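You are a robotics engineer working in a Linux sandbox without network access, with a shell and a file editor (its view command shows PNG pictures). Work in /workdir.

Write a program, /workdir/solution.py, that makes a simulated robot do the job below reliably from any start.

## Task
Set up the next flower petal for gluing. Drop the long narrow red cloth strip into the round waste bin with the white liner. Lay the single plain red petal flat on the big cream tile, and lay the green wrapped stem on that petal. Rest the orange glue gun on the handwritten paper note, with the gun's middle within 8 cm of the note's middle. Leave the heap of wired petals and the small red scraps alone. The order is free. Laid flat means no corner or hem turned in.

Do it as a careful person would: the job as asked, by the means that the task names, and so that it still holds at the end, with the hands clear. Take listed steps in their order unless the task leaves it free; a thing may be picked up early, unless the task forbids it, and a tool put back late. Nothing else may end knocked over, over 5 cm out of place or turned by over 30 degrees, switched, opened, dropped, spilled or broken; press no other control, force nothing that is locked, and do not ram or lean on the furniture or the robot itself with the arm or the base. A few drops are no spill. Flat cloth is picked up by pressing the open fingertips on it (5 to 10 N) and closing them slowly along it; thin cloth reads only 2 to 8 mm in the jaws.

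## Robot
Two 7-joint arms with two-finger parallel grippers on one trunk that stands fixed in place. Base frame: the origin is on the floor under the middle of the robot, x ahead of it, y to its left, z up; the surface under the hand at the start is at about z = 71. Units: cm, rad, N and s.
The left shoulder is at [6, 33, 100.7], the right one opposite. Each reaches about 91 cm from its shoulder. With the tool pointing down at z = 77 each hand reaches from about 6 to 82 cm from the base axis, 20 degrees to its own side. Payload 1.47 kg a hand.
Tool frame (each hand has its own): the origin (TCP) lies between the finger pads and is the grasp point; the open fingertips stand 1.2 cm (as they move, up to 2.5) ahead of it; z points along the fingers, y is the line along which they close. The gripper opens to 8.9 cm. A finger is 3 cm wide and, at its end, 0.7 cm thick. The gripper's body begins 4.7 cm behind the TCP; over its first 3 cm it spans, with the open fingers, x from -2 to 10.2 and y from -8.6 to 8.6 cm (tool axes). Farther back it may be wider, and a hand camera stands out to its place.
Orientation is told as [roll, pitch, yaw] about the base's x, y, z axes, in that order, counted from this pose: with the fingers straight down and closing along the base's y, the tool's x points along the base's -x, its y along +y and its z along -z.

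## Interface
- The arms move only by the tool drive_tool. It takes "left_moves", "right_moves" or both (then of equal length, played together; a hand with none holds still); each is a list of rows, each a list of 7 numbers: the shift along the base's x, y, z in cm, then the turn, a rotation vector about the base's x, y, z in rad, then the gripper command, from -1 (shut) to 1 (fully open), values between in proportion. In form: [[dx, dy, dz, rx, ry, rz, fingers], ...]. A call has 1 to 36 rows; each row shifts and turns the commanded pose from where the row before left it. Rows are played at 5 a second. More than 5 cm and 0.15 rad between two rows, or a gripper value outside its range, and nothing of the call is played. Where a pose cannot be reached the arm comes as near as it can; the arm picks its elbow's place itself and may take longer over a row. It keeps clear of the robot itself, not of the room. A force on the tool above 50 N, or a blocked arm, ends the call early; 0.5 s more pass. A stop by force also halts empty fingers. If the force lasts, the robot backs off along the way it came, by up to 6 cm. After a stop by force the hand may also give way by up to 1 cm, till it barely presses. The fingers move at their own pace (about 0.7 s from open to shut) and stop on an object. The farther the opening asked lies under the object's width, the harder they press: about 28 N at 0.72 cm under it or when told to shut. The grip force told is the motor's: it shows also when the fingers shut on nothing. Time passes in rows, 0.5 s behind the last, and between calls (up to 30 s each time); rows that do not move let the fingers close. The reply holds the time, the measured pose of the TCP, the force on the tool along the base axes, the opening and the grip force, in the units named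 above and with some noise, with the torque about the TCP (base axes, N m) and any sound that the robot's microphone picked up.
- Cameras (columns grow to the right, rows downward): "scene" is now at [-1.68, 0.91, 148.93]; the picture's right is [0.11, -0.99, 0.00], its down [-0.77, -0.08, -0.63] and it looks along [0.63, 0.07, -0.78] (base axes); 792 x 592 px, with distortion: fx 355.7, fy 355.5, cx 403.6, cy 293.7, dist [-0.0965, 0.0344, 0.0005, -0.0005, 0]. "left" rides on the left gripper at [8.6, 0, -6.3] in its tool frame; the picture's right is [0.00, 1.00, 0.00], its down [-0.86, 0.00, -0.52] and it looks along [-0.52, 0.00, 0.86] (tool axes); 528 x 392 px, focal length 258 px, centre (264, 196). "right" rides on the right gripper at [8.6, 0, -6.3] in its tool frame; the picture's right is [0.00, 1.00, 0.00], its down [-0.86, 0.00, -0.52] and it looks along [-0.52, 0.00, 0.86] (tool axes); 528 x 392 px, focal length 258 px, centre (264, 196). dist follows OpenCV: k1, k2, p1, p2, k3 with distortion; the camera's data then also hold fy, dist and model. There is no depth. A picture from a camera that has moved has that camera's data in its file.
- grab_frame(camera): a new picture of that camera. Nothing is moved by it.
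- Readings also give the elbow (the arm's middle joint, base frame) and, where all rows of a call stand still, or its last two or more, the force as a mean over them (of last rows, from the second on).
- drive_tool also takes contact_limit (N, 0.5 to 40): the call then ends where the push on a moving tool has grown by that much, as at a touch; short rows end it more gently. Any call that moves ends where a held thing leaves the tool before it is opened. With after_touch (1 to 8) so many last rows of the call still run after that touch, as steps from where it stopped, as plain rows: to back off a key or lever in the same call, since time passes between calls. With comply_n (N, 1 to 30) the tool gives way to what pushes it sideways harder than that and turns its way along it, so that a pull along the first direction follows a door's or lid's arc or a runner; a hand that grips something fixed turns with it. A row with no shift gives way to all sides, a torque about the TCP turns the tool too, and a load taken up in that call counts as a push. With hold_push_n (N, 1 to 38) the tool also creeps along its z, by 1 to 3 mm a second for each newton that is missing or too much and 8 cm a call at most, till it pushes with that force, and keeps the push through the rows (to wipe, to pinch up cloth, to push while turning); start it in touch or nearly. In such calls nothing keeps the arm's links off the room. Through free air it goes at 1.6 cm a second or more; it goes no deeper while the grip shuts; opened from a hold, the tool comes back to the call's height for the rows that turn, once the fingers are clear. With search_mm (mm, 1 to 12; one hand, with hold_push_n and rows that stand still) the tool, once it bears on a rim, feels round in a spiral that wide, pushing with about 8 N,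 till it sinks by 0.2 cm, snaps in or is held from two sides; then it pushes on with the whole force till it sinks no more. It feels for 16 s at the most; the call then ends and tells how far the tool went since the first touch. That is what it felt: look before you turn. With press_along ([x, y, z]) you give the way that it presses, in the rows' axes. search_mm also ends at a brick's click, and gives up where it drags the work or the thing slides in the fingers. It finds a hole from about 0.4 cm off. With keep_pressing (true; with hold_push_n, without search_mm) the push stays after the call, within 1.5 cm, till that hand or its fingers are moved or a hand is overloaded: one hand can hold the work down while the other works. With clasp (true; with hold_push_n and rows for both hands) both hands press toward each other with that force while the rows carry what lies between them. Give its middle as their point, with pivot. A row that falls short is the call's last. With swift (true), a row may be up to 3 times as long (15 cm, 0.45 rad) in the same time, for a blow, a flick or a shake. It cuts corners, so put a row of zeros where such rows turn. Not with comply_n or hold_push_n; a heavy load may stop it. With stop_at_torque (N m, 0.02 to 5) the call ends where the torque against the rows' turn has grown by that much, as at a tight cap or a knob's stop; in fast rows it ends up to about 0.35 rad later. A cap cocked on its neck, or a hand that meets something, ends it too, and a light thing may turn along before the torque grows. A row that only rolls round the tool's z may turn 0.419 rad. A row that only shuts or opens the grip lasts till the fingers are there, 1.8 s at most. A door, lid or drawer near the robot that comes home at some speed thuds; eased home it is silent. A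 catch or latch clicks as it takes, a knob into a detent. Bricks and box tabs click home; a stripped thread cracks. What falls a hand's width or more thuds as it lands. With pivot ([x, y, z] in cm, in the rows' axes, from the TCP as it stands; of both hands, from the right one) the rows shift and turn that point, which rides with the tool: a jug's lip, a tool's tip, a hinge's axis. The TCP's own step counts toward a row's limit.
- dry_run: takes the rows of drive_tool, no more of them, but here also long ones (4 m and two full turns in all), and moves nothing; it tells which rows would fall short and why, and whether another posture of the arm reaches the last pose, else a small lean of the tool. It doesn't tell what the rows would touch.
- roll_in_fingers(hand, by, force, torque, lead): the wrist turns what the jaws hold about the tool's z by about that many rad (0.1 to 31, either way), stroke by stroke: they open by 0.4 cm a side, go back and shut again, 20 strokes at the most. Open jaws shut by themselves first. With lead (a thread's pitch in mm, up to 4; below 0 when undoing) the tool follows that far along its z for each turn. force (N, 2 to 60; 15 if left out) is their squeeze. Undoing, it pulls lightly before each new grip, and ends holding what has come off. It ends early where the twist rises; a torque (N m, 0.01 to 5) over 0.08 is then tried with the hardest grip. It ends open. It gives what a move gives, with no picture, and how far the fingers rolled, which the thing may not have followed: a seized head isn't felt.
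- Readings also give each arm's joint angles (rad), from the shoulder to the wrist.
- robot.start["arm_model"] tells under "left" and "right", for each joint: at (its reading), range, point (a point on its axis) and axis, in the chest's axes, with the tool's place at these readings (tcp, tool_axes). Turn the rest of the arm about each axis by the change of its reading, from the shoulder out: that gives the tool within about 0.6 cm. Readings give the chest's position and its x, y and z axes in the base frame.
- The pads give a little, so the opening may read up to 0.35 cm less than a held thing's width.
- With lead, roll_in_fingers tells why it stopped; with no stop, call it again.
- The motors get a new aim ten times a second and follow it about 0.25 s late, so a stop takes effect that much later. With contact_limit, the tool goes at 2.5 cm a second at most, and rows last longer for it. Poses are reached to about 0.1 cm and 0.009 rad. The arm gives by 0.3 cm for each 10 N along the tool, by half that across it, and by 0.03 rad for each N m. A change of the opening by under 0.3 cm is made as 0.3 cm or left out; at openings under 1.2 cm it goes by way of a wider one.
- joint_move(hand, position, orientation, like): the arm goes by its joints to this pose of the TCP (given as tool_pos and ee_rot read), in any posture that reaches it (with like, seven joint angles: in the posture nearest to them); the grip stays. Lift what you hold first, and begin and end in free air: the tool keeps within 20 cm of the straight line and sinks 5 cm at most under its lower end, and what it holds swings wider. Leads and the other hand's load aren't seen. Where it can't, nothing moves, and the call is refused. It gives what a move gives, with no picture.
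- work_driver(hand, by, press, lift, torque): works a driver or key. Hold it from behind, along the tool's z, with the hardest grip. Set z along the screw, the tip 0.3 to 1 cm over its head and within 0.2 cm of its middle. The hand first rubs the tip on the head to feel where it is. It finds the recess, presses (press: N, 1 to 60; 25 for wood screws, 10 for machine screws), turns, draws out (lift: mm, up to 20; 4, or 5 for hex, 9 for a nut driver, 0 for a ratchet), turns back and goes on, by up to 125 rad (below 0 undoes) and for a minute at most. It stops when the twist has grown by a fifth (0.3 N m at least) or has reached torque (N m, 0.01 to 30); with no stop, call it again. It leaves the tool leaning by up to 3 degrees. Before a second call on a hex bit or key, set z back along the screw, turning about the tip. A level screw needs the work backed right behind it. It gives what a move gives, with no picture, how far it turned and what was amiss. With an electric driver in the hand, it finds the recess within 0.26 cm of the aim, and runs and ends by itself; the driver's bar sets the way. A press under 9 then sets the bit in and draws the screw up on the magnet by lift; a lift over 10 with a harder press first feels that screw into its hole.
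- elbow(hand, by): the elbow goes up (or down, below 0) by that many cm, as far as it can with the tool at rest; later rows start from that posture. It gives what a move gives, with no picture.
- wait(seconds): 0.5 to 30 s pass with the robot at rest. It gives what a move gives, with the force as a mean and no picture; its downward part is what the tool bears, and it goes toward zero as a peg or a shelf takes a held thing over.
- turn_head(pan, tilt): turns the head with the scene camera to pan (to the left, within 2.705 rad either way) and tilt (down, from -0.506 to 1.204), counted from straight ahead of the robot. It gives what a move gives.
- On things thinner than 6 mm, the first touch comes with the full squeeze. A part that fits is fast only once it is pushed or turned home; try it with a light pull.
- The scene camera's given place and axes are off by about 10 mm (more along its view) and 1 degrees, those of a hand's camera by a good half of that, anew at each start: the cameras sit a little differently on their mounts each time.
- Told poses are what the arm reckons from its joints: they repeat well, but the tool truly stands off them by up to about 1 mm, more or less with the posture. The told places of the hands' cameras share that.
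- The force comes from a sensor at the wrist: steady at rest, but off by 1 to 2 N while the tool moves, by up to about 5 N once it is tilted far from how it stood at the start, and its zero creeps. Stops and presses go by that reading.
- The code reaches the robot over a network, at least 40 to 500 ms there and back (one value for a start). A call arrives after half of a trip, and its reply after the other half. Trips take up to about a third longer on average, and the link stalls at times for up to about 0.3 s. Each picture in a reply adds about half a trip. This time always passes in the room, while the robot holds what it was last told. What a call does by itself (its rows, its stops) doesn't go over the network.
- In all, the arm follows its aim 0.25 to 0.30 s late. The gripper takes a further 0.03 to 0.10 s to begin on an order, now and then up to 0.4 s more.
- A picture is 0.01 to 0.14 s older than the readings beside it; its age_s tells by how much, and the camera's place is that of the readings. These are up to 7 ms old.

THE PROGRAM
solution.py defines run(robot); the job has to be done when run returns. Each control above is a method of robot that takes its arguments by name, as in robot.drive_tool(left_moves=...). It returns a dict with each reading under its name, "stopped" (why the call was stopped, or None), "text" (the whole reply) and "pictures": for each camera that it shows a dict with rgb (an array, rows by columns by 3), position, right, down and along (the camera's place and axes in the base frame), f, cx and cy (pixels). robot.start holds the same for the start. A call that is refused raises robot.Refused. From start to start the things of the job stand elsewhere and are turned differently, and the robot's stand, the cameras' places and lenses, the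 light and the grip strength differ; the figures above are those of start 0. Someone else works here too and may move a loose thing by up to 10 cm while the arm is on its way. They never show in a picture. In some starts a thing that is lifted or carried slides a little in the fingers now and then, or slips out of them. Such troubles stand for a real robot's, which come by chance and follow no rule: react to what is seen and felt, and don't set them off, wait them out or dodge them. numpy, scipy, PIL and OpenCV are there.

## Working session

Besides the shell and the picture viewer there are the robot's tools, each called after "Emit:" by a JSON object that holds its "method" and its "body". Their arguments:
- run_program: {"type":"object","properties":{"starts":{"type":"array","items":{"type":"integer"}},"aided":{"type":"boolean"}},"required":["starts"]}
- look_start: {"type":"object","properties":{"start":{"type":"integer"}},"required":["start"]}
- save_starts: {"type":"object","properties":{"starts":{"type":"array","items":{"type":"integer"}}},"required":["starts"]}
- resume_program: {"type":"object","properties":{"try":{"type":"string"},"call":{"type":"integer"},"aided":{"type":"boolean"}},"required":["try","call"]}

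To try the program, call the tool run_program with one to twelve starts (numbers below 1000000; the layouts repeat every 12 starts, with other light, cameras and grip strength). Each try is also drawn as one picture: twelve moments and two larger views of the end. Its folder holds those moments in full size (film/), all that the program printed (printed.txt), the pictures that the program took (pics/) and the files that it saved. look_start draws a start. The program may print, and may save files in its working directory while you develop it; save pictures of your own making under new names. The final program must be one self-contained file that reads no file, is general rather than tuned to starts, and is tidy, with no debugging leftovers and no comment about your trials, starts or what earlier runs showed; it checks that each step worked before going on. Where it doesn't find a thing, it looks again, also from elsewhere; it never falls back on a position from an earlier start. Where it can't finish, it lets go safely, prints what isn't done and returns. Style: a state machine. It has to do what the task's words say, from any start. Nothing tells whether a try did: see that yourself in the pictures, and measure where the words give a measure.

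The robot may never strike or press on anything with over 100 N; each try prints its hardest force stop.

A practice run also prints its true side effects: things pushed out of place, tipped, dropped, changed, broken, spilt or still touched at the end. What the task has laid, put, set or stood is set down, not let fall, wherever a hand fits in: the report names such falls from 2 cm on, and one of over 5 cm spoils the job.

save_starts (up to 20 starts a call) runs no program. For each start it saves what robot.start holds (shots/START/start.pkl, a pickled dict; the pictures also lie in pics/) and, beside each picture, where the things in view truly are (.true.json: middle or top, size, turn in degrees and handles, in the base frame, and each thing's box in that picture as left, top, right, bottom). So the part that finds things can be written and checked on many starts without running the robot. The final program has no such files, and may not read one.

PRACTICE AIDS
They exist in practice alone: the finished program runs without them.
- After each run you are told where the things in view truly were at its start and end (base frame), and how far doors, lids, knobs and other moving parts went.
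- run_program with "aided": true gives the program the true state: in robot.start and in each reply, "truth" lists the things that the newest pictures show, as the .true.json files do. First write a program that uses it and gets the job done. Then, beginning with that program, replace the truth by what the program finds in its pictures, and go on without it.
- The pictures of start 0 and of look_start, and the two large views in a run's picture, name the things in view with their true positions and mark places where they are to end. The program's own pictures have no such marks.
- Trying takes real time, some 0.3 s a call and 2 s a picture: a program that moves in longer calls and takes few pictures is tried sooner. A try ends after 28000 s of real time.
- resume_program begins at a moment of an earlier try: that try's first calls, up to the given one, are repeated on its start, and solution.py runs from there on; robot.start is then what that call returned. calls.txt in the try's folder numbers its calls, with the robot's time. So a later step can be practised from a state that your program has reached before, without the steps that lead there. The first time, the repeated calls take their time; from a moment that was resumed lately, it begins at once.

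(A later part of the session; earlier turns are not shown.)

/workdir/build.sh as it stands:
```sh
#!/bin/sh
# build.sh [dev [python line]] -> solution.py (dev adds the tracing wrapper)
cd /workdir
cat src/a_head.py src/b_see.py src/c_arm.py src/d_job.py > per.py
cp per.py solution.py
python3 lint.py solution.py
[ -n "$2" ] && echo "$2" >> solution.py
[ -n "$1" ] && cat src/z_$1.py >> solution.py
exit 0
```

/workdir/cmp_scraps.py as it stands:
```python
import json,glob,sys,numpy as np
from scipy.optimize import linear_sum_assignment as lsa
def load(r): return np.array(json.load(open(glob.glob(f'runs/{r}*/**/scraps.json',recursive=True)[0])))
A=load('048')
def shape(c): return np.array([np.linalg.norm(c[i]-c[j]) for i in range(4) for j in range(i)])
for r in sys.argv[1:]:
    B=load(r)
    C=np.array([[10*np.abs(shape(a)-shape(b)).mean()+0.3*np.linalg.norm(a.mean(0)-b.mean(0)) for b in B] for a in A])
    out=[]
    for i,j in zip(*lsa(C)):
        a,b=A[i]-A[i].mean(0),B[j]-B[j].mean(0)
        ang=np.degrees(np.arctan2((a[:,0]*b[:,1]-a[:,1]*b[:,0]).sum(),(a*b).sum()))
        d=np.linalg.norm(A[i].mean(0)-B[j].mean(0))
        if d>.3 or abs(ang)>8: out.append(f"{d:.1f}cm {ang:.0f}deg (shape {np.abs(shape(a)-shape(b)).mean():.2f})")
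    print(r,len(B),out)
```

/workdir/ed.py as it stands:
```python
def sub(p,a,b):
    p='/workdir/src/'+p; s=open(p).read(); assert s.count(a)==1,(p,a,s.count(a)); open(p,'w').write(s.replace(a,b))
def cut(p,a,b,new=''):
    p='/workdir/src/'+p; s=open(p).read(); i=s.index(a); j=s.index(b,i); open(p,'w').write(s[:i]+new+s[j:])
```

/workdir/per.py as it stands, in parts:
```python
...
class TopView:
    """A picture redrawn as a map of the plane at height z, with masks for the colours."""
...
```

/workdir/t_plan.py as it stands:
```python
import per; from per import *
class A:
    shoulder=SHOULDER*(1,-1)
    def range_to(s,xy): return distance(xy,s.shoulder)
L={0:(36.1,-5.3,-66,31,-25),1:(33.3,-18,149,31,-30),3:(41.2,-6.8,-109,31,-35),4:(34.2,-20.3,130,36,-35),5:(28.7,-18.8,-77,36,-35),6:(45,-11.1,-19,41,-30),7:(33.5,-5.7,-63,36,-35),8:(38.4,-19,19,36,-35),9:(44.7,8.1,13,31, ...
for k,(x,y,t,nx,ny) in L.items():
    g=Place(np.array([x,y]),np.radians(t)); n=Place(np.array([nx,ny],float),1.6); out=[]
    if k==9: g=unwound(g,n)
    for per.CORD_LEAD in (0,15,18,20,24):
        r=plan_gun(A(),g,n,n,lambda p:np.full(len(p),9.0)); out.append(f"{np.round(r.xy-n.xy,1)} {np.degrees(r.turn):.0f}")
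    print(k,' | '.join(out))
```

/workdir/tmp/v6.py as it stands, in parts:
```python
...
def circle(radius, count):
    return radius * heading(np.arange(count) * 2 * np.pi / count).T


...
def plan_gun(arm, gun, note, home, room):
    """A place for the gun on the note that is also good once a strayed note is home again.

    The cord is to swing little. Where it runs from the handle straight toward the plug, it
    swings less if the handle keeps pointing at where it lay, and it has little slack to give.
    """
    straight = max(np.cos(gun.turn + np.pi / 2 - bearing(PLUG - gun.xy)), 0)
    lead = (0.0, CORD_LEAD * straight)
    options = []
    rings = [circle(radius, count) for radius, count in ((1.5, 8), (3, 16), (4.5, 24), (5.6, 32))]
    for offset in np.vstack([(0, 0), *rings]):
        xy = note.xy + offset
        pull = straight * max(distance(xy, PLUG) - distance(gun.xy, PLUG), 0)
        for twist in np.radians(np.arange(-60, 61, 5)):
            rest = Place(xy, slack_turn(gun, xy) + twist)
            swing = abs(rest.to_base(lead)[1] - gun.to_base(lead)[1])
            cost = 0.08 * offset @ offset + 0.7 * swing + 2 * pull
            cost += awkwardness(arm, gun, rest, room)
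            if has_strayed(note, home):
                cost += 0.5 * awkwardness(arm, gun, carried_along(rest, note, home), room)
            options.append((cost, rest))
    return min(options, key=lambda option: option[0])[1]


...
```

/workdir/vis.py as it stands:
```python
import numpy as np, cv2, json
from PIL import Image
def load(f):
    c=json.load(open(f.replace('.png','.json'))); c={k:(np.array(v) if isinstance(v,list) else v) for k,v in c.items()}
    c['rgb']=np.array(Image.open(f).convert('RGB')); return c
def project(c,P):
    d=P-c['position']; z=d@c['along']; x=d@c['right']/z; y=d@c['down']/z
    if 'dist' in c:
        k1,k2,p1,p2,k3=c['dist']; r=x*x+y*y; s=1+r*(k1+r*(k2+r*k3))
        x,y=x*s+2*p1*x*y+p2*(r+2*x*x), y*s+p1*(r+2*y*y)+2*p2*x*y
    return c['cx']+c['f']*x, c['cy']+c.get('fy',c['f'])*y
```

Emit:
{"method": "resume_program", "body": {"try": "056_start981807", "call": 148, "aided": true}}

```text
start 981807: the program ran to its end; ended at 377 s after 32 calls; force stops 0; side effects: none; picture: runs/058_start981807/film.png
truly, at the start (base frame, cm): cloth strip middle [69.1, 8.2, 72.9], its own corners [[77.2, 11.2, 72.9], [60.6, 6.8, 72.8], [61.0, 5.4, 72.7], [77.6, 9.7, 72.8]], 100% lying open; waste bin middle [61.2, -34.2, 61.8], turned -90.0 degrees; plain petal middle [30.9, 25.0, 71.2], its own corners [[24.2, 29.7, 71.0], [21.7, 22.0, 71.0], [35.8, 18.3, 71.0], [38.0, 29.8, 71.0]], 100% lying open; work tile top [73.8, 17.0, 72.7], turned -90.0 degrees; wrapped flower stem middle [24.0, -12.1, 72.0], turned 64.0 degrees; hot glue gun middle [41.2, -6.8, 72.3], turned -109.0 degrees; handwritten note middle [31.0, -35.0, 71.0], its own corners [[22.4, -25.5, 71.0], [24.4, -44.5, 71.0], [39.7, -45.6, 71.0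], [37.7, -24.5, 71.0]], 100% lying open; glue gun switch middle [43.7, -3.1, 73.7], turned to 12.0 degrees (shut -12.0, open 12.0); glue stick in the gun middle [41.6, 7.9, 72.4], slid to 0.0 (shut 0.0, open 9.0); glue gun trigger middle [40.5, -5.2, 72.4], turned to -0.0 degrees (shut 0.0, open 22.0); cloth offcut middle [62.2, -14.2, 72.1], its own corners [[61.1, -15.8, 72.0], [63.4, -14.2, 72.1], [63.3, -12.7, 72.0], [61.0, -14.3, 72.0]], 100% lying open; cloth offcut middle [62.5, -12.1, 72.1], its own corners [[61.0, -12.9, 72.0], [63.8, -12.5, 72.1], [63.9, -11.2, 72.0], [61.1, -11.7, 72.0]], 100% lying open; glue gun cord middle [65.5, -11.1, 73.9]
truly, at the end (base frame, cm): cloth strip middle [61.0, -37.8, 52.6], its own corners [[68.2, -35.9, 53.3], [54.3, -34.7, 53.4], [54.3, -34.5, 51.9], [68.1, -35.8, 51.8]], 48% lying open; waste bin middle [61.2, -34.2, 61.8], turned -90.0 degrees; plain petal middle [67.7, 22.9, 73.0], its own corners [[62.1, 28.8, 72.7], [58.2, 21.8, 72.7], [71.3, 15.4, 73.4], [75.7, 26.2, 73.0]], 100% lying open; work tile top [73.8, 17.0, 72.7], turned -90.0 degrees; wrapped flower stem middle [67.6, 21.9, 73.8], turned 169.0 degrees; hot glue gun middle [35.9, -33.0, 72.3], turned -59.0 degrees; handwritten note middle [31.1, -35.0, 71.0], its own corners [[22.4, -25.6, 71.0], [24.6, -44.6, 71.0], [39.9, -45.5, 71.0], [37.6, -24.5, 71.0]], 100% lying open; cloth offcut middle [74.5, -12.3, 72.0], its own corners [[73.2, -12.3, 72.0], [75.4, -13.7, 72.0], [75.7, -12.4, 72.0], [73.5, -11.0, 72.0]], 100% lying open; cloth offcut middle [73.6, -13.7, 72.1], its own corners [[73.7, -14.5, 72.2], [74.7, -13.0, 72.1], [73.4, -12.9, 72.0], [72.5, -14.4, 72.0]], 100% lying open; cloth offcut middle [72.6, -10.9, 72.1], its own corners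 [[71.7, -11.6, 72.1], [74.2, -11.2, 72.1], [73.5, -10.2, 72.0], [70.9, -10.5, 72.0]], 100% lying open; cloth offcut middle [71.0, -12.7, 72.1], its own corners [[71.4, -13.9, 72.1], [71.9, -11.3, 72.0], [70.5, -11.6, 72.0], [70.1, -14.1, 72.0]], 100% lying open; cloth offcut middle [73.6, -15.8, 72.0], its own corners [[72.7, -14.7, 72.0], [73.2, -17.5, 72.0], [74.4, -16.8, 72.0], [73.9, -14.1, 72.0]], 100% lying open; cloth offcut middle [75.6, -16.8, 72.0], its own corners [[74.7, -18.1, 72.0], [76.6, -16.7, 72.0], [76.4, -15.4, 72.0], [74.5, -16.8, 72.0]], 100% lying open; cloth offcut middle [70.6, -15.2, 72.1], its own corners [[69.8, -16.0, 72.0], [71.9, -15.4, 72.0], [71.5, -14.4, 72.0], [69.3, -14.9, 72.0]], 100% lying open; cloth offcut middle [69.4, -10.5, 72.0], its own corners [[67.9, -11.1, 72.0], [70.9, -11.1, 72.0], [70.8, -10.0, 72.0], [67.9, -10.0, 72.0]], 100% lying open; cloth offcut middle [68.4, -12.9, 72.0], its own corners [[66.8, -13.2, 72.0], [69.7, -14.0, 72.0], [70.0, -12.6, 72.0], [67.1, -11.8, 72.0]], 100% lying open
truly, parts that move: glue gun switch turns from -12 (shut) to 12 (open) degrees: 12 at the start, 12 to 12 on the way, 12 at the end; glue stick in the gun slides from 0 (shut) to 90 (open) mm: 0 at the start, 0 to 0.2 on the way, 0.2 at the end; glue gun trigger turns from 0 (shut) to 22 (open) degrees: -0 at the start, -0 to -0 on the way, -0 at the end
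20 scraps
```

Emit:
{"method": "resume_program", "body": {"try": "056_start788446", "call": 120, "aided": true}}

```text
start 788446: the program ran to its end; ended at 343 s after 32 calls; force stops 0; side effects: none; picture: runs/059_start788446/film.png
truly, at the start (base frame, cm): cloth strip middle [69.1, 13.2, 72.9], its own corners [[77.2, 16.2, 72.9], [60.6, 11.8, 72.8], [61.0, 10.4, 72.7], [77.6, 14.7, 72.8]], 100% lying open; waste bin middle [61.2, -29.2, 61.8], turned -90.0 degrees; plain petal middle [30.9, 30.0, 71.2], its own corners [[24.2, 34.7, 71.0], [21.7, 27.0, 71.0], [35.8, 23.3, 71.0], [38.0, 34.8, 71.0]], 100% lying open; work tile top [73.8, 22.0, 72.7], turned -90.0 degrees; wrapped flower stem middle [36.7, 11.4, 72.0], turned -121.0 degrees; hot glue gun middle [31.1, -7.2, 72.3], turned 87.0 degrees; handwritten note middle [31.0, -30.0, 71.0], its own corners [[22.4, -20.5, 71.0], [24.4, -39.5, 71.0], [39.7, -40.6, 71.0], [37.7, -19.5, 71.0]], 100% lying open; glue gun switch middle [29.7, -11.4, 73.7], turned to 12.0 degrees (shut -12.0, open 12.0); glue gun trigger middle [32.2, -8.6, 72.3], turned to -0.0 degrees (shut 0.0, open 22.0); glue stick in the gun middle [34.8, -21.4, 72.3], slid to 0.0 (shut 0.0, open 9.0); glue gun cord middle [52.7, -4.1, 74.0]; cloth offcut middle [62.2, -9.2, 72.1], its own corners [[61.1, -10.8, 72.0], [63.4, -9.2, 72.1], [63.3, -7.7, 72.0], [61.0, -9.3, 72.0]], 100% lying open; cloth offcut middle [62.9, -15.9, 72.1], its own corners [[61.1, -16.7, 72.0], [64.6, -16.2, 72.0], [64.7, -15.1, 72.0], [61.2, -15.5, 72.0]], 100% lying open
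truly, at the end (base frame, cm): cloth strip middle [59.6, -30.9, 53.5], its own corners [[67.4, -32.5, 52.5], [53.8, -30.9, 58.3], [53.7, -29.4, 58.2], [67.5, -31.0, 52.4]], 91% lying open; waste bin middle [61.2, -29.2, 61.8], turned -90.0 degrees; plain petal middle [68.0, 27.6, 72.9], its own corners [[61.7, 32.7, 72.7], [58.7, 25.3, 72.7], [72.5, 20.6, 73.4], [75.5, 31.9, 73.1]], 100% lying open; work tile top [73.8, 22.0, 72.7], turned -90.0 degrees; wrapped flower stem middle [67.6, 26.7, 73.8], turned -4.0 degrees; hot glue gun middle [33.5, -24.7, 72.3], turned 99.0 degrees; handwritten note middle [30.9, -29.8, 71.0], its own corners [[22.5, -20.2, 71.0], [24.3, -39.3, 71.0], [39.5, -40.5, 71.0], [37.7, -19.4, 71.0]], 100% lying open; cloth offcut middle [74.6, -7.3, 72.0], its own corners [[73.3, -7.3, 72.0], [75.5, -8.7, 72.0], [75.8, -7.3, 72.0], [73.7, -5.9, 72.0]], 100% lying open; cloth offcut middle [73.5, -8.3, 72.1], its own corners [[73.6, -9.1, 72.2], [74.6, -7.6, 72.1], [73.4, -7.5, 72.1], [72.4, -9.0, 72.1]], 100% lying open; cloth offcut middle [75.4, -9.5, 72.0], its own corners [[74.4, -10.8, 72.0], [76.5, -9.6, 72.0], [76.4, -8.3, 72.0], [74.3, -9.5, 72.0]], 100% lying open; cloth offcut middle [72.6, -5.8, 72.1], its own corners [[71.6, -6.4, 72.1], [74.2, -6.2, 72.1], [73.5, -5.2, 72.0], [70.9, -5.4, 72.0]], 100% lying open; cloth offcut middle [73.3, -9.7, 72.1], its own corners [[72.3, -8.7, 72.0], [73.2, -11.4, 72.0], [74.3, -10.6, 72.1], [73.4, -7.9, 72.0]], 100% lying open; cloth offcut middle [71.1, -7.8, 72.1], its own corners [[71.7, -9.0, 72.0], [71.9, -6.4, 72.0], [70.6, -6.7, 72.1], [70.4, -9.3, 72.0]], 100% lying open; cloth offcut middle [70.6, -10.2, 72.1], its own corners [[69.8, -11.0, 72.0], [71.9, -10.4, 72.0], [71.5, -9.4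, 72.0], [69.3, -9.9, 72.0]], 100% lying open; cloth offcut middle [69.3, -6.4, 72.0], its own corners [[68.0, -7.3, 72.0], [71.0, -6.7, 72.0], [70.7, -5.6, 72.0], [67.7, -6.2, 72.0]], 100% lying open; cloth offcut middle [68.4, -8.1, 72.0], its own corners [[66.8, -8.6, 72.0], [69.8, -9.1, 72.0], [69.9, -7.7, 72.0], [67.0, -7.2, 72.0]], 100% lying open
truly, parts that move: glue gun switch turns from -12 (shut) to 12 (open) degrees: 12 at the start, 12 to 12 on the way, 12 at the end; glue gun trigger turns from 0 (shut) to 22 (open) degrees: -0 at the start, -0 to -0 on the way, -0 at the end; glue stick in the gun slides from 0 (shut) to 90 (open) mm: 0 at the start, 0 to 0 on the way, 0 at the end
20 scraps
```

```bash
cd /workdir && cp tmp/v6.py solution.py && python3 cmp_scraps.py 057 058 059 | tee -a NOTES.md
```

```text
057 20 ['1.6cm 2deg (shape 0.02)', '0.3cm 1deg (shape 0.06)', '2.2cm 29deg (shape 0.06)', '0.9cm 4deg (shape 0.02)', '1.7cm 22deg (shape 0.03)', '0.4cm -1deg (shape 0.06)']
058 20 ['1.2cm -8deg (shape 0.04)', '0.4cm 1deg (shape 0.03)', '2.2cm 6deg (shape 0.04)']
059 20 ['0.7cm -27deg (shape 0.06)', '1.6cm 14deg (shape 0.03)', '0.4cm 6deg (shape 0.09)', '2.6cm 31deg (shape 0.04)', '0.1cm 9deg (shape 0.03)', '0.4cm 4deg (shape 0.02)', '0.9cm 11deg (shape 0.05)']
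```

```bash
cd /workdir; cat > t_cmp.py <<'E'
import sys,glob
from per import *
from vis import load
from PIL import Image
rows=[]
for run in sys.argv[1:]:
    fs=sorted(glob.glob('runs/'+run+'/pics/*_scene.png'))[1:]; fs=[f for f in fs if abs(load(f)['along'][1])<0.08]
    rows.append(np.hstack([np.clip(TopView(load(f),(18,-45),(85,15),72,5).rgb*1.4,0,255).astype('u1').transpose(1,0,2)[::-1,::-1] for f in (fs[0],fs[-2],fs[-1])]))
Image.fromarray(np.vstack(rows)).save('tmp/m.png')
E
python3 t_cmp.py 047_start799414 056_start788446
```

```text
(no output)
```

View /workdir/tmp/m.png

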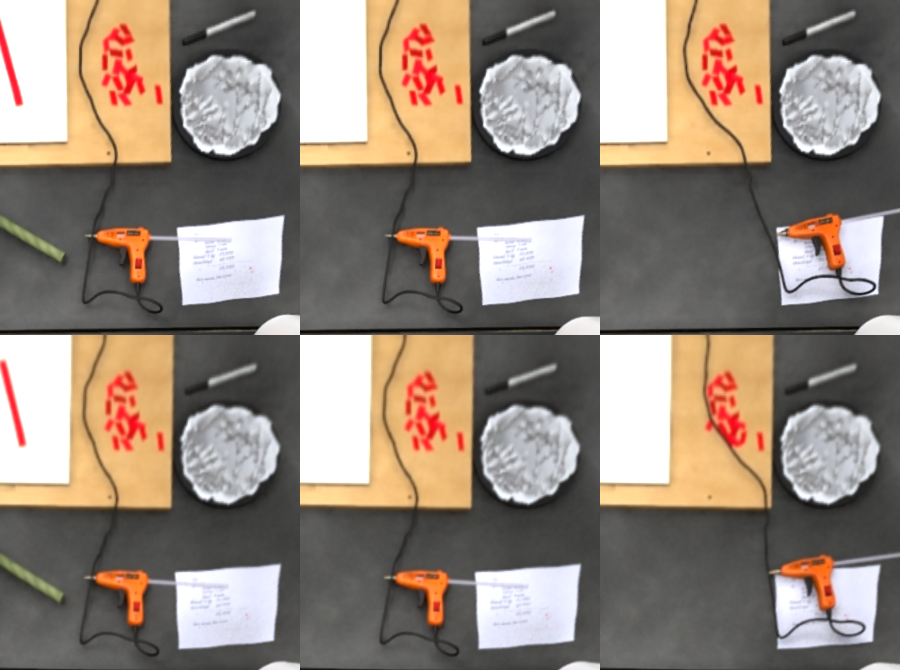

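```bash
cd /workdir && grep -n "turn_head" runs/056_start788446/calls.txt | tail -2; python3 - <<'E'
from ed import sub
sub('d_job.py','''    rings = [circle(radius, count) for radius, count in ((1.5, 8), (3, 16), (4.5, 24), (5.6, 32))]
    for offset in np.vstack([(0, 0), *rings]):
''','''    farthest = 4.5 + 1.1 * straight
    for offset in np.vstack([(0, 0), circle(1.5, 8), circle(3.0, 16), circle(farthest, 24)]):
''')
E
./build.sh >/dev/null; python3 t_plan.py | cut -d'|' -f4 | tr '\n' ';'; ./build.sh dev '_DONE=("strip","petal","stem")' > /dev/null; grep -n "_DONE" src/z_dev.py | head -3
```

```text
91:91 240.5 s turn_head
119:119 309.2 s turn_head
 [5.3 1.4] -52 ; [0.  4.5] 154 ; [4.8 2.7] -61 ; [0.  4.5] 138 ; [0. 3.] -56 ; [3.6 3.6] -6 ; [3.9 3.9] -43 ; [2.2 3.9] 28 ; [0.  4.5] 105 ; [2.2 3.9] 101 ;91:    job.done |= set(globals().get("_DONE", ()))
```

Emit:
{"method": "resume_program", "body": {"try": "056_start788446", "call": 92, "aided": false}}

```text
start 788446: the program ran to its end; ended at 320 s after 32 calls; force stops 0; side effects: none; picture: runs/060_start788446/film.png
truly, at the start (base frame, cm): cloth strip middle [69.1, 13.2, 72.9], its own corners [[77.2, 16.2, 72.9], [60.6, 11.8, 72.8], [61.0, 10.4, 72.7], [77.6, 14.7, 72.8]], 100% lying open; waste bin middle [61.2, -29.2, 61.8], turned -90.0 degrees; plain petal middle [30.9, 30.0, 71.2], its own corners [[24.2, 34.7, 71.0], [21.7, 27.0, 71.0], [35.8, 23.3, 71.0], [38.0, 34.8, 71.0]], 100% lying open; work tile top [73.8, 22.0, 72.7], turned -90.0 degrees; wrapped flower stem middle [36.7, 11.4, 72.0], turned -121.0 degrees; hot glue gun middle [31.1, -7.2, 72.3], turned 87.0 degrees; handwritten note middle [31.0, -30.0, 71.0], its own corners [[22.4, -20.5, 71.0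], [24.4, -39.5, 71.0], [39.7, -40.6, 71.0], [37.7, -19.5, 71.0]], 100% lying open; glue gun switch middle [29.7, -11.4, 73.7], turned to 12.0 degrees (shut -12.0, open 12.0); glue gun trigger middle [32.2, -8.6, 72.3], turned to -0.0 degrees (shut 0.0, open 22.0); glue stick in the gun middle [34.8, -21.4, 72.3], slid to 0.0 (shut 0.0, open 9.0); glue gun cord middle [52.7, -4.1, 74.0]; cloth offcut middle [62.2, -9.2, 72.1], its own corners [[61.1, -10.8, 72.0], [63.4, -9.2, 72.1], [63.3, -7.7, 72.0], [61.0, -9.3, 72.0]], 100% lying open; cloth offcut middle [62.9, -15.9, 72.1], its own corners [[61.1, -16.7, 72.0], [64.6, -16.2, 72.0], [64.7, -15.1, 72.0], [61.2, -15.5, 72.0]], 100% lying open
truly, at the end (base frame, cm): cloth strip middle [59.6, -30.9, 53.5], its own corners [[67.4, -32.5, 52.5], [53.8, -30.9, 58.3], [53.7, -29.4, 58.2], [67.5, -31.0, 52.4]], 91% lying open; waste bin middle [61.2, -29.2, 61.8], turned -90.0 degrees; plain petal middle [68.0, 27.6, 72.9], its own corners [[61.7, 32.7, 72.7], [58.7, 25.3, 72.7], [72.5, 20.6, 73.4], [75.5, 31.9, 73.1]], 100% lying open; work tile top [73.8, 22.0, 72.7], turned -90.0 degrees; wrapped flower stem middle [67.6, 26.7, 73.8], turned -4.0 degrees; hot glue gun middle [32.9, -26.3, 72.3], turned 100.0 degrees; handwritten note middle [30.8, -29.8, 71.0], its own corners [[22.2, -20.3, 71.0], [24.3, -39.3, 71.0], [39.6, -40.3, 71.0], [37.5, -19.3, 71.0]], 100% lying open; glue stick in the gun middle [39.6, -39.4, 72.4], slid to 0.0 (shut 0.0, open 9.0); glue gun switch middle [32.4, -30.8, 73.7], turned to 12.0 degrees (shut -12.0, open 12.0); glue gun trigger middle [34.3, -27.4, 72.4], turned to -0.0 degrees (shut 0.0, open 22.0); stem wire middle [59.0, 45.6, 72.1], turned -7.0 degrees; stem wire middle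 [58.9, 45.9, 72.1], turned -7.0 degrees; stem wire middle [60.0, 44.1, 72.1], turned -5.0 degrees; stem wire middle [60.3, 43.2, 72.1], turned -4.0 degrees; stem wire middle [59.2, 46.2, 72.1], turned -7.0 degrees; stem wire middle [60.3, 43.8, 72.1], turned -5.0 degrees
truly, parts that move: glue gun switch turns from -12 (shut) to 12 (open) degrees: 12 at the start, 12 to 12 on the way, 12 at the end; glue gun trigger turns from 0 (shut) to 22 (open) degrees: -0 at the start, -0 to -0 on the way, -0 at the end; glue stick in the gun slides from 0 (shut) to 90 (open) mm: 0 at the start, 0 to 0 on the way, 0 at the end
Done: drop the strip into the bin
Done: lay the petal flat on the tile
Done: lay the stem on the petal
Done: rest the glue gun on the note
```

```bash
cd /workdir && cp tmp/v6.py solution.py && python3 t_cmp.py 060_start788446
```

```text
(no output)
```

View /workdir/tmp/m.png

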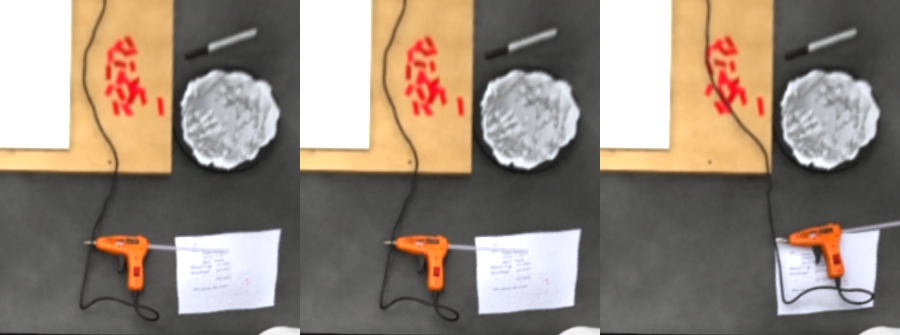

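```bash
cd /workdir && python3 - <<'E'
from ed import sub
sub('d_job.py','''    farthest = 4.5 + 1.1 * straight
    for offset in np.vstack([(0, 0), circle(1.5, 8), circle(3.0, 16), circle(farthest, 24)]):
''','''    rings = [circle(radius, count) for radius, count in ((1.5, 8), (3, 16), (4.5, 24), (5.6, 32))]
    for offset in np.vstack([(0, 0), *rings]):
''')
E
./build.sh >/dev/null; cmp solution.py tmp/v6.py && echo "src = v6"; cp tmp/measure_scraps.py solution.py
```

```text
src = v6
```

Emit:
{"method": "resume_program", "body": {"try": "056_start516870", "call": 120, "aided": true}}

```text
start 516870: the program ran to its end; ended at 317 s after 32 calls; force stops 0; side effects: none; picture: runs/061_start516870/film.png
truly, at the start (base frame, cm): cloth strip middle [79.1, 13.2, 72.9], its own corners [[87.2, 16.2, 72.9], [70.6, 11.8, 72.8], [71.0, 10.4, 72.7], [87.6, 14.7, 72.8]], 100% lying open; waste bin middle [71.2, -29.2, 61.8], turned -90.0 degrees; plain petal middle [40.9, 30.0, 71.2], its own corners [[34.2, 34.7, 71.0], [31.7, 27.0, 71.0], [45.8, 23.3, 71.0], [48.0, 34.8, 71.0]], 100% lying open; work tile top [83.8, 22.0, 72.7], turned -90.0 degrees; wrapped flower stem middle [38.3, 8.8, 72.0], turned -155.0 degrees; hot glue gun middle [45.0, -11.1, 72.3], turned -19.0 degrees; handwritten note middle [41.0, -30.0, 71.0], its own corners [[32.4, -20.5, 71.0], [34.4, -39.5, 71.0], [49.7, -40.6, 71.0], [47.7, -19.5, 71.0]], 100% lying open; glue gun switch middle [41.3, -8.6, 73.7], turned to 12.0 degrees (shut -12.0, open 12.0); glue gun trigger middle [43.4, -11.9, 72.3], turned to -0.0 degrees (shut 0.0, open 22.0); glue stick in the gun middle [30.3, -10.8, 72.3], slid to 0.0 (shut 0.0, open 9.0); cloth offcut middle [72.2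, -9.2, 72.1], its own corners [[71.1, -10.8, 72.0], [73.4, -9.2, 72.1], [73.3, -7.7, 72.0], [71.0, -9.3, 72.0]], 100% lying open; cloth offcut middle [72.5, -7.1, 72.1], its own corners [[71.0, -7.9, 72.0], [73.8, -7.5, 72.1], [73.9, -6.2, 72.0], [71.1, -6.7, 72.0]], 100% lying open; cloth offcut middle [72.9, -15.9, 72.1], its own corners [[71.1, -16.7, 72.0], [74.6, -16.2, 72.0], [74.7, -15.1, 72.0], [71.2, -15.5, 72.0]], 100% lying open; cloth offcut middle [74.3, -12.4, 72.1], its own corners [[73.6, -13.3, 72.0], [75.9, -12.5, 72.1], [75.0, -11.5, 72.1], [72.8, -12.4, 72.0]], 100% lying open; cloth offcut middle [74.3, -10.1, 72.1], its own corners [[73.1, -10.4, 72.1], [75.6, -11.5, 72.2], [75.5, -9.9, 72.2], [73.0, -8.7, 72.0]], 100% lying open; stem wire middle [70.3, 43.2, 72.1], turned -4.0 degrees
truly, at the end (base frame, cm): cloth strip middle [71.9, -31.3, 53.5], its own corners [[64.8, -27.7, 52.6], [77.8, -32.2, 57.8], [77.4, -33.6, 58.2], [64.2, -29.0, 52.5]], 98% lying open; waste bin middle [71.2, -29.2, 61.8], turned -90.0 degrees; plain petal middle [76.1, 30.4, 72.9], its own corners [[72.0, 23.4, 72.7], [79.8, 21.5, 72.7], [82.4, 35.9, 73.2], [70.8, 37.1, 72.8]], 100% lying open; work tile top [83.8, 22.0, 72.7], turned -90.0 degrees; wrapped flower stem middle [74.0, 30.0, 73.8], turned 96.0 degrees; hot glue gun middle [44.9, -26.1, 72.3], turned -7.0 degrees; handwritten note middle [41.0, -30.0, 71.0], its own corners [[32.5, -20.4, 71.0], [34.4, -39.5, 71.0], [49.7, -40.6, 71.0], [47.7, -19.5, 71.0]], 100% lying open; cloth offcut middle [84.3, -7.4, 72.0], its own corners [[83.1, -7.4, 72.0], [85.4, -8.7, 72.0], [85.6, -7.3, 72.0], [83.3, -6.1, 72.0]], 100% lying open; cloth offcut middle [83.3, -8.5, 72.1], its own corners [[83.4, -9.3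, 72.1], [84.4, -7.7, 72.1], [83.1, -7.7, 72.1], [82.1, -9.2, 72.1]], 100% lying open; cloth offcut middle [82.6, -5.8, 72.1], its own corners [[81.6, -6.4, 72.1], [84.2, -6.2, 72.1], [83.5, -5.2, 72.0], [80.9, -5.4, 72.0]], 100% lying open; cloth offcut middle [85.2, -9.6, 72.0], its own corners [[84.2, -10.8, 72.0], [86.3, -9.6, 72.0], [86.2, -8.3, 72.0], [84.1, -9.5, 72.0]], 100% lying open; cloth offcut middle [83.1, -9.8, 72.0], its own corners [[82.1, -8.9, 72.0], [83.0, -11.6, 72.0], [84.1, -10.7, 72.0], [83.2, -8.1, 72.0]], 100% lying open; cloth offcut middle [81.0, -7.7, 72.0], its own corners [[81.4, -8.9, 72.0], [81.9, -6.3, 72.0], [80.5, -6.6, 72.0], [80.0, -9.1, 72.0]], 100% lying open; cloth offcut middle [80.6, -10.2, 72.1], its own corners [[79.8, -11.0, 72.0], [81.9, -10.4, 72.0], [81.5, -9.4, 72.0], [79.3, -10.0, 72.0]], 100% lying open; cloth offcut middle [79.4, -5.5, 72.0], its own corners [[77.9, -6.1, 72.0], [80.9, -6.1, 72.0], [80.8, -5.0, 72.0], [77.8, -5.0, 72.0]], 100% lying open; cloth offcut middle [78.4, -7.9, 72.0], its own corners [[76.8, -8.2, 72.0], [79.7, -9.0, 72.0], [80.0, -7.6, 72.0], [77.1, -6.8, 72.0]], 100% lying open
truly, parts that move: glue gun switch turns from -12 (shut) to 12 (open) degrees: 12 at the start, 12 to 12 on the way, 12 at the end; glue gun trigger turns from 0 (shut) to 22 (open) degrees: -0 at the start, -0 to -0 on the way, -0 at the end; glue stick in the gun slides from 0 (shut) to 90 (open) mm: 0 at the start, 0 to 0 on the way, 0 at the end
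20 scraps
```

Emit:
{"method": "resume_program", "body": {"try": "056_start444715", "call": 151, "aided": true}}

```text
start 444715: the program ran to its end; ended at 436 s after 32 calls; force stops 0; side effects: none; picture: runs/062_start444715/film.png
truly, at the start (base frame, cm): cloth strip middle [74.1, 8.2, 72.9], its own corners [[82.2, 11.2, 72.9], [65.6, 6.8, 72.8], [66.0, 5.4, 72.7], [82.6, 9.7, 72.8]], 100% lying open; waste bin middle [66.2, -34.2, 61.8], turned -90.0 degrees; plain petal middle [35.9, 25.0, 71.2], its own corners [[29.2, 29.7, 71.0], [26.7, 22.0, 71.0], [40.8, 18.3, 71.0], [43.0, 29.8, 71.0]], 100% lying open; work tile top [78.8, 17.0, 72.7], turned -90.0 degrees; wrapped flower stem middle [35.0, 9.0, 72.0], turned 0.0 degrees; hot glue gun middle [33.5, -5.7, 72.3], turned -63.0 degrees; handwritten note middle [36.0, -35.0, 71.0], its own corners [[27.4, -25.5, 71.0], [29.4, -44.5, 71.0], [44.7, -45.6, 71.0], [42.7, -24.5, 71.0]], 100% lying open; glue gun switch middle [32.6, -1.3, 73.7], turned to 12.0 degrees (shut -12.0, open 12.0); glue gun trigger middle [31.8, -5.1, 72.3], turned to -0.0 degrees (shut 0.0, open 22.0); stem wire middle [65.3, 38.2, 72.1], turned -4.0 degrees; stem wire middle [65.0, 39.1, 72.1], turned -5.0 degrees; stem wire middle [65.3, 38.8, 72.1], turned -5.0 degrees; stem wire middle [64.0, 40.6, 72.1], turned -7.0 degrees; stem wire middle [66.1, 37.9, 72.1], turned -4.0 degrees; stem wire middle [63.9, 40.9, 72.1], turned -7.0 degrees; stem wire middle [66.1, 38.5, 72.1], turned -4.0 degrees
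truly, at the end (base frame, cm): cloth strip middle [66.6, -32.3, 52.6], its own corners [[73.2, -35.4, 51.8], [59.4, -34.3, 51.8], [59.2, -34.2, 53.3], [73.1, -35.4, 53.3]], 45% lying open; waste bin middle [66.2, -34.2, 61.8], turned -90.0 degrees; plain petal middle [72.1, 23.8, 73.0], its own corners [[65.4, 19.3, 72.7], [71.7, 14.2, 72.7], [80.1, 26.1, 73.7], [70.2, 32.2, 73.0]], 100% lying open; work tile top [78.8, 17.0, 72.7], turned -90.0 degrees; wrapped flower stem middle [70.6, 25.0, 73.8], turned 68.0 degrees; hot glue gun middle [41.4, -33.9, 72.3], turned 11.0 degrees; handwritten note middle [36.1, -35.0, 71.0], its own corners [[27.5, -25.5, 71.0], [29.5, -44.5, 71.0], [44.8, -45.5, 71.0], [42.7, -24.5, 71.0]], 100% lying open; cloth offcut middle [79.6, -12.3, 72.0], its own corners [[78.3, -12.3, 72.0], [80.5, -13.7, 72.0], [80.8, -12.3, 72.0], [78.7, -10.9, 72.0]], 100% lying open; cloth offcut middle [78.5, -13.3, 72.1], its own corners [[78.6, -14.1, 72.2], [79.6, -12.6, 72.1], [78.4, -12.5, 72.1], [77.4, -14.0, 72.1]], 100% lying open; cloth offcut middle [77.6, -10.8, 72.1], its own corners [[76.6, -11.4, 72.1], [79.2, -11.2, 72.1], [78.5, -10.2, 72.0], [75.9, -10.4, 72.0]], 100% lying open; cloth offcut middle [80.4, -14.5, 72.0], its own corners [[79.4, -15.8, 72.0], [81.5, -14.6, 72.0], [81.4, -13.3, 72.0], [79.3, -14.5, 72.0]], 100% lying open; cloth offcut middle [78.3, -14.7, 72.1], its own corners [[77.3, -13.7, 72.0], [78.2, -16.4, 72.0], [79.3, -15.6, 72.1], [78.4, -12.9, 72.0]], 100% lying open; cloth offcut middle [76.0, -12.7, 72.1], its own corners [[76.4, -13.9, 72.1], [76.9, -11.3, 72.0], [75.5, -11.6, 72.0], [75.1, -14.1, 72.0]], 100% lying open; cloth offcut middle [75.6, -15.2, 72.1], its own corners [[74.8, -16.0, 72.0], [76.9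, -15.4, 72.0], [76.5, -14.4, 72.0], [74.3, -15.0, 72.0]], 100% lying open; cloth offcut middle [74.4, -10.5, 72.0], its own corners [[72.9, -11.1, 72.0], [75.9, -11.1, 72.0], [75.8, -10.0, 72.0], [72.8, -10.0, 72.0]], 100% lying open; cloth offcut middle [73.3, -12.6, 72.0], its own corners [[71.7, -12.8, 72.0], [74.6, -13.7, 72.0], [74.9, -12.4, 72.0], [72.1, -11.5, 72.0]], 100% lying open
truly, parts that move: glue gun switch turns from -12 (shut) to 12 (open) degrees: 12 at the start, 12 to 12 on the way, 12 at the end; glue gun trigger turns from 0 (shut) to 22 (open) degrees: -0 at the start, -0 to -0 on the way, -0 at the end; glue stick in the gun slides from 0 (shut) to 90 (open) mm: 0 at the start, 0 to 0 on the way, 0 at the end
20 scraps
```

Emit:
{"method": "resume_program", "body": {"try": "056_start56750", "call": 124, "aided": true}}

```text
start 56750: the program ran to its end; ended at 325 s after 32 calls; force stops 0; side effects: none; picture: runs/063_start56750/film.png
truly, at the start (base frame, cm): cloth strip middle [74.1, 18.2, 72.9], its own corners [[82.2, 21.2, 72.9], [65.6, 16.8, 72.8], [66.0, 15.4, 72.7], [82.6, 19.7, 72.8]], 100% lying open; waste bin middle [66.2, -24.2, 61.8], turned -90.0 degrees; plain petal middle [35.9, 35.0, 71.2], its own corners [[29.2, 39.7, 71.0], [26.7, 32.0, 71.0], [40.8, 28.3, 71.0], [43.0, 39.8, 71.0]], 100% lying open; work tile top [78.8, 27.0, 72.7], turned -90.0 degrees; wrapped flower stem middle [35.0, 19.0, 72.0], turned 0.0 degrees; hot glue gun middle [45.5, 4.6, 72.3], turned 71.0 degrees; handwritten note middle [36.0, -25.0, 71.0], its own corners [[27.5, -15.5, 71.0], [29.5, -34.5, 71.0], [44.7, -35.6, 71.0], [42.7, -14.5, 71.0]], 100% lying open; glue gun switch middle [43.0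, 0.9, 73.7], turned to 12.0 degrees (shut -12.0, open 12.0); glue stick in the gun middle [45.0, -10.1, 72.3], slid to 0.0 (shut 0.0, open 9.0); glue gun trigger middle [46.2, 3.0, 72.3], turned to -0.0 degrees (shut 0.0, open 22.0); glue gun cord middle [61.0, -6.2, 72.8]; cloth offcut middle [67.2, -4.2, 72.1], its own corners [[66.1, -5.8, 72.0], [68.4, -4.2, 72.1], [68.3, -2.7, 72.0], [66.0, -4.3, 72.0]], 100% lying open
truly, at the end (base frame, cm): cloth strip middle [67.3, -19.9, 52.6], its own corners [[73.1, -24.5, 51.8], [60.4, -20.4, 51.8], [60.3, -20.7, 53.3], [72.9, -24.6, 53.3]], 46% lying open; waste bin middle [66.2, -24.2, 61.8], turned -90.0 degrees; plain petal middle [70.7, 33.3, 72.9], its own corners [[62.7, 31.7, 72.7], [66.5, 24.6, 72.7], [79.0, 32.4, 72.8], [72.1, 41.8, 73.1]], 100% lying open; work tile top [78.8, 27.0, 72.7], turned -90.0 degrees; wrapped flower stem middle [72.0, 32.8, 73.8], turned 46.0 degrees; hot glue gun middle [36.1, -20.5, 72.3], turned 104.0 degrees; handwritten note middle [36.9, -25.2, 71.0], its own corners [[28.0, -16.0, 71.0], [30.7, -35.0, 71.0], [46.0, -35.4, 71.0], [43.1, -14.5, 71.0]], 100% lying open; cloth offcut middle [79.6, -2.3, 72.0], its own corners [[78.3, -2.3, 72.0], [80.5, -3.7, 72.0], [80.8, -2.3, 72.0], [78.7, -0.9, 72.0]], 100% lying open; cloth offcut middle [78.5, -3.3, 72.1], its own corners [[78.6, -4.1, 72.2], [79.6, -2.6, 72.1], [78.4, -2.5, 72.1], [77.4, -4.0, 72.1]], 100% lying open; cloth offcut middle [80.4, -4.5, 72.0], its own corners [[79.4, -5.8, 72.0], [81.5, -4.6, 72.0], [81.4, -3.3, 72.0], [79.3, -4.5, 72.0]], 100% lying open; cloth offcut middle [77.6, -0.8, 72.1], its own corners [[76.6, -1.4, 72.1], [79.2, -1.2, 72.1], [78.5, -0.2, 72.0], [75.9, -0.4, 72.0]], 100% lying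 open; cloth offcut middle [78.3, -4.7, 72.1], its own corners [[77.3, -3.7, 72.0], [78.2, -6.4, 72.0], [79.3, -5.6, 72.1], [78.4, -2.9, 72.0]], 100% lying open; cloth offcut middle [76.0, -2.7, 72.1], its own corners [[76.4, -3.9, 72.1], [76.9, -1.3, 72.0], [75.5, -1.6, 72.0], [75.1, -4.1, 72.0]], 100% lying open; cloth offcut middle [75.6, -5.2, 72.1], its own corners [[74.8, -6.0, 72.0], [76.9, -5.4, 72.0], [76.5, -4.4, 72.0], [74.3, -5.0, 72.0]], 100% lying open; cloth offcut middle [74.4, -0.5, 72.0], its own corners [[72.9, -1.1, 72.0], [75.9, -1.1, 72.0], [75.8, 0.0, 72.0], [72.8, 0.0, 72.0]], 100% lying open; cloth offcut middle [73.4, -2.9, 72.0], its own corners [[71.8, -3.2, 72.0], [74.7, -4.0, 72.0], [75.0, -2.6, 72.0], [72.1, -1.8, 72.0]], 100% lying open
truly, parts that move: glue gun switch turns from -12 (shut) to 12 (open) degrees: 12 at the start, 12 to 12 on the way, 12 at the end; glue stick in the gun slides from 0 (shut) to 90 (open) mm: 0 at the start, 0 to 0 on the way, 0 at the end; glue gun trigger turns from 0 (shut) to 22 (open) degrees: -0 at the start, -0 to -0 on the way, -0 at the end
20 scraps
```

```bash
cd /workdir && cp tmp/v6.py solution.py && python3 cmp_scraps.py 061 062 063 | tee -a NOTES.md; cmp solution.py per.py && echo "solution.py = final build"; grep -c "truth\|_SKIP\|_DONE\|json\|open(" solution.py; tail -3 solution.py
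```

```text
061 20 ['0.3cm 1deg (shape 0.07)']
062 20 ['0.9cm 12deg (shape 0.05)', '0.2cm -27deg (shape 0.03)', '0.4cm -8deg (shape 0.05)', '0.3cm 11deg (shape 0.08)', '0.3cm -2deg (shape 0.06)']
063 20 []
solution.py = final build
0

def run(robot):
    Job(robot).run()
```

```bash
cd /workdir && cmp solution.py tmp/v6.py && echo same && python3 -m py_compile solution.py && echo compiles && wc -l solution.py && grep -nE "truth|open\(|pickle|imwrite|np\.load" solution.py | head
```

```text
same
compiles
1321 solution.py
```

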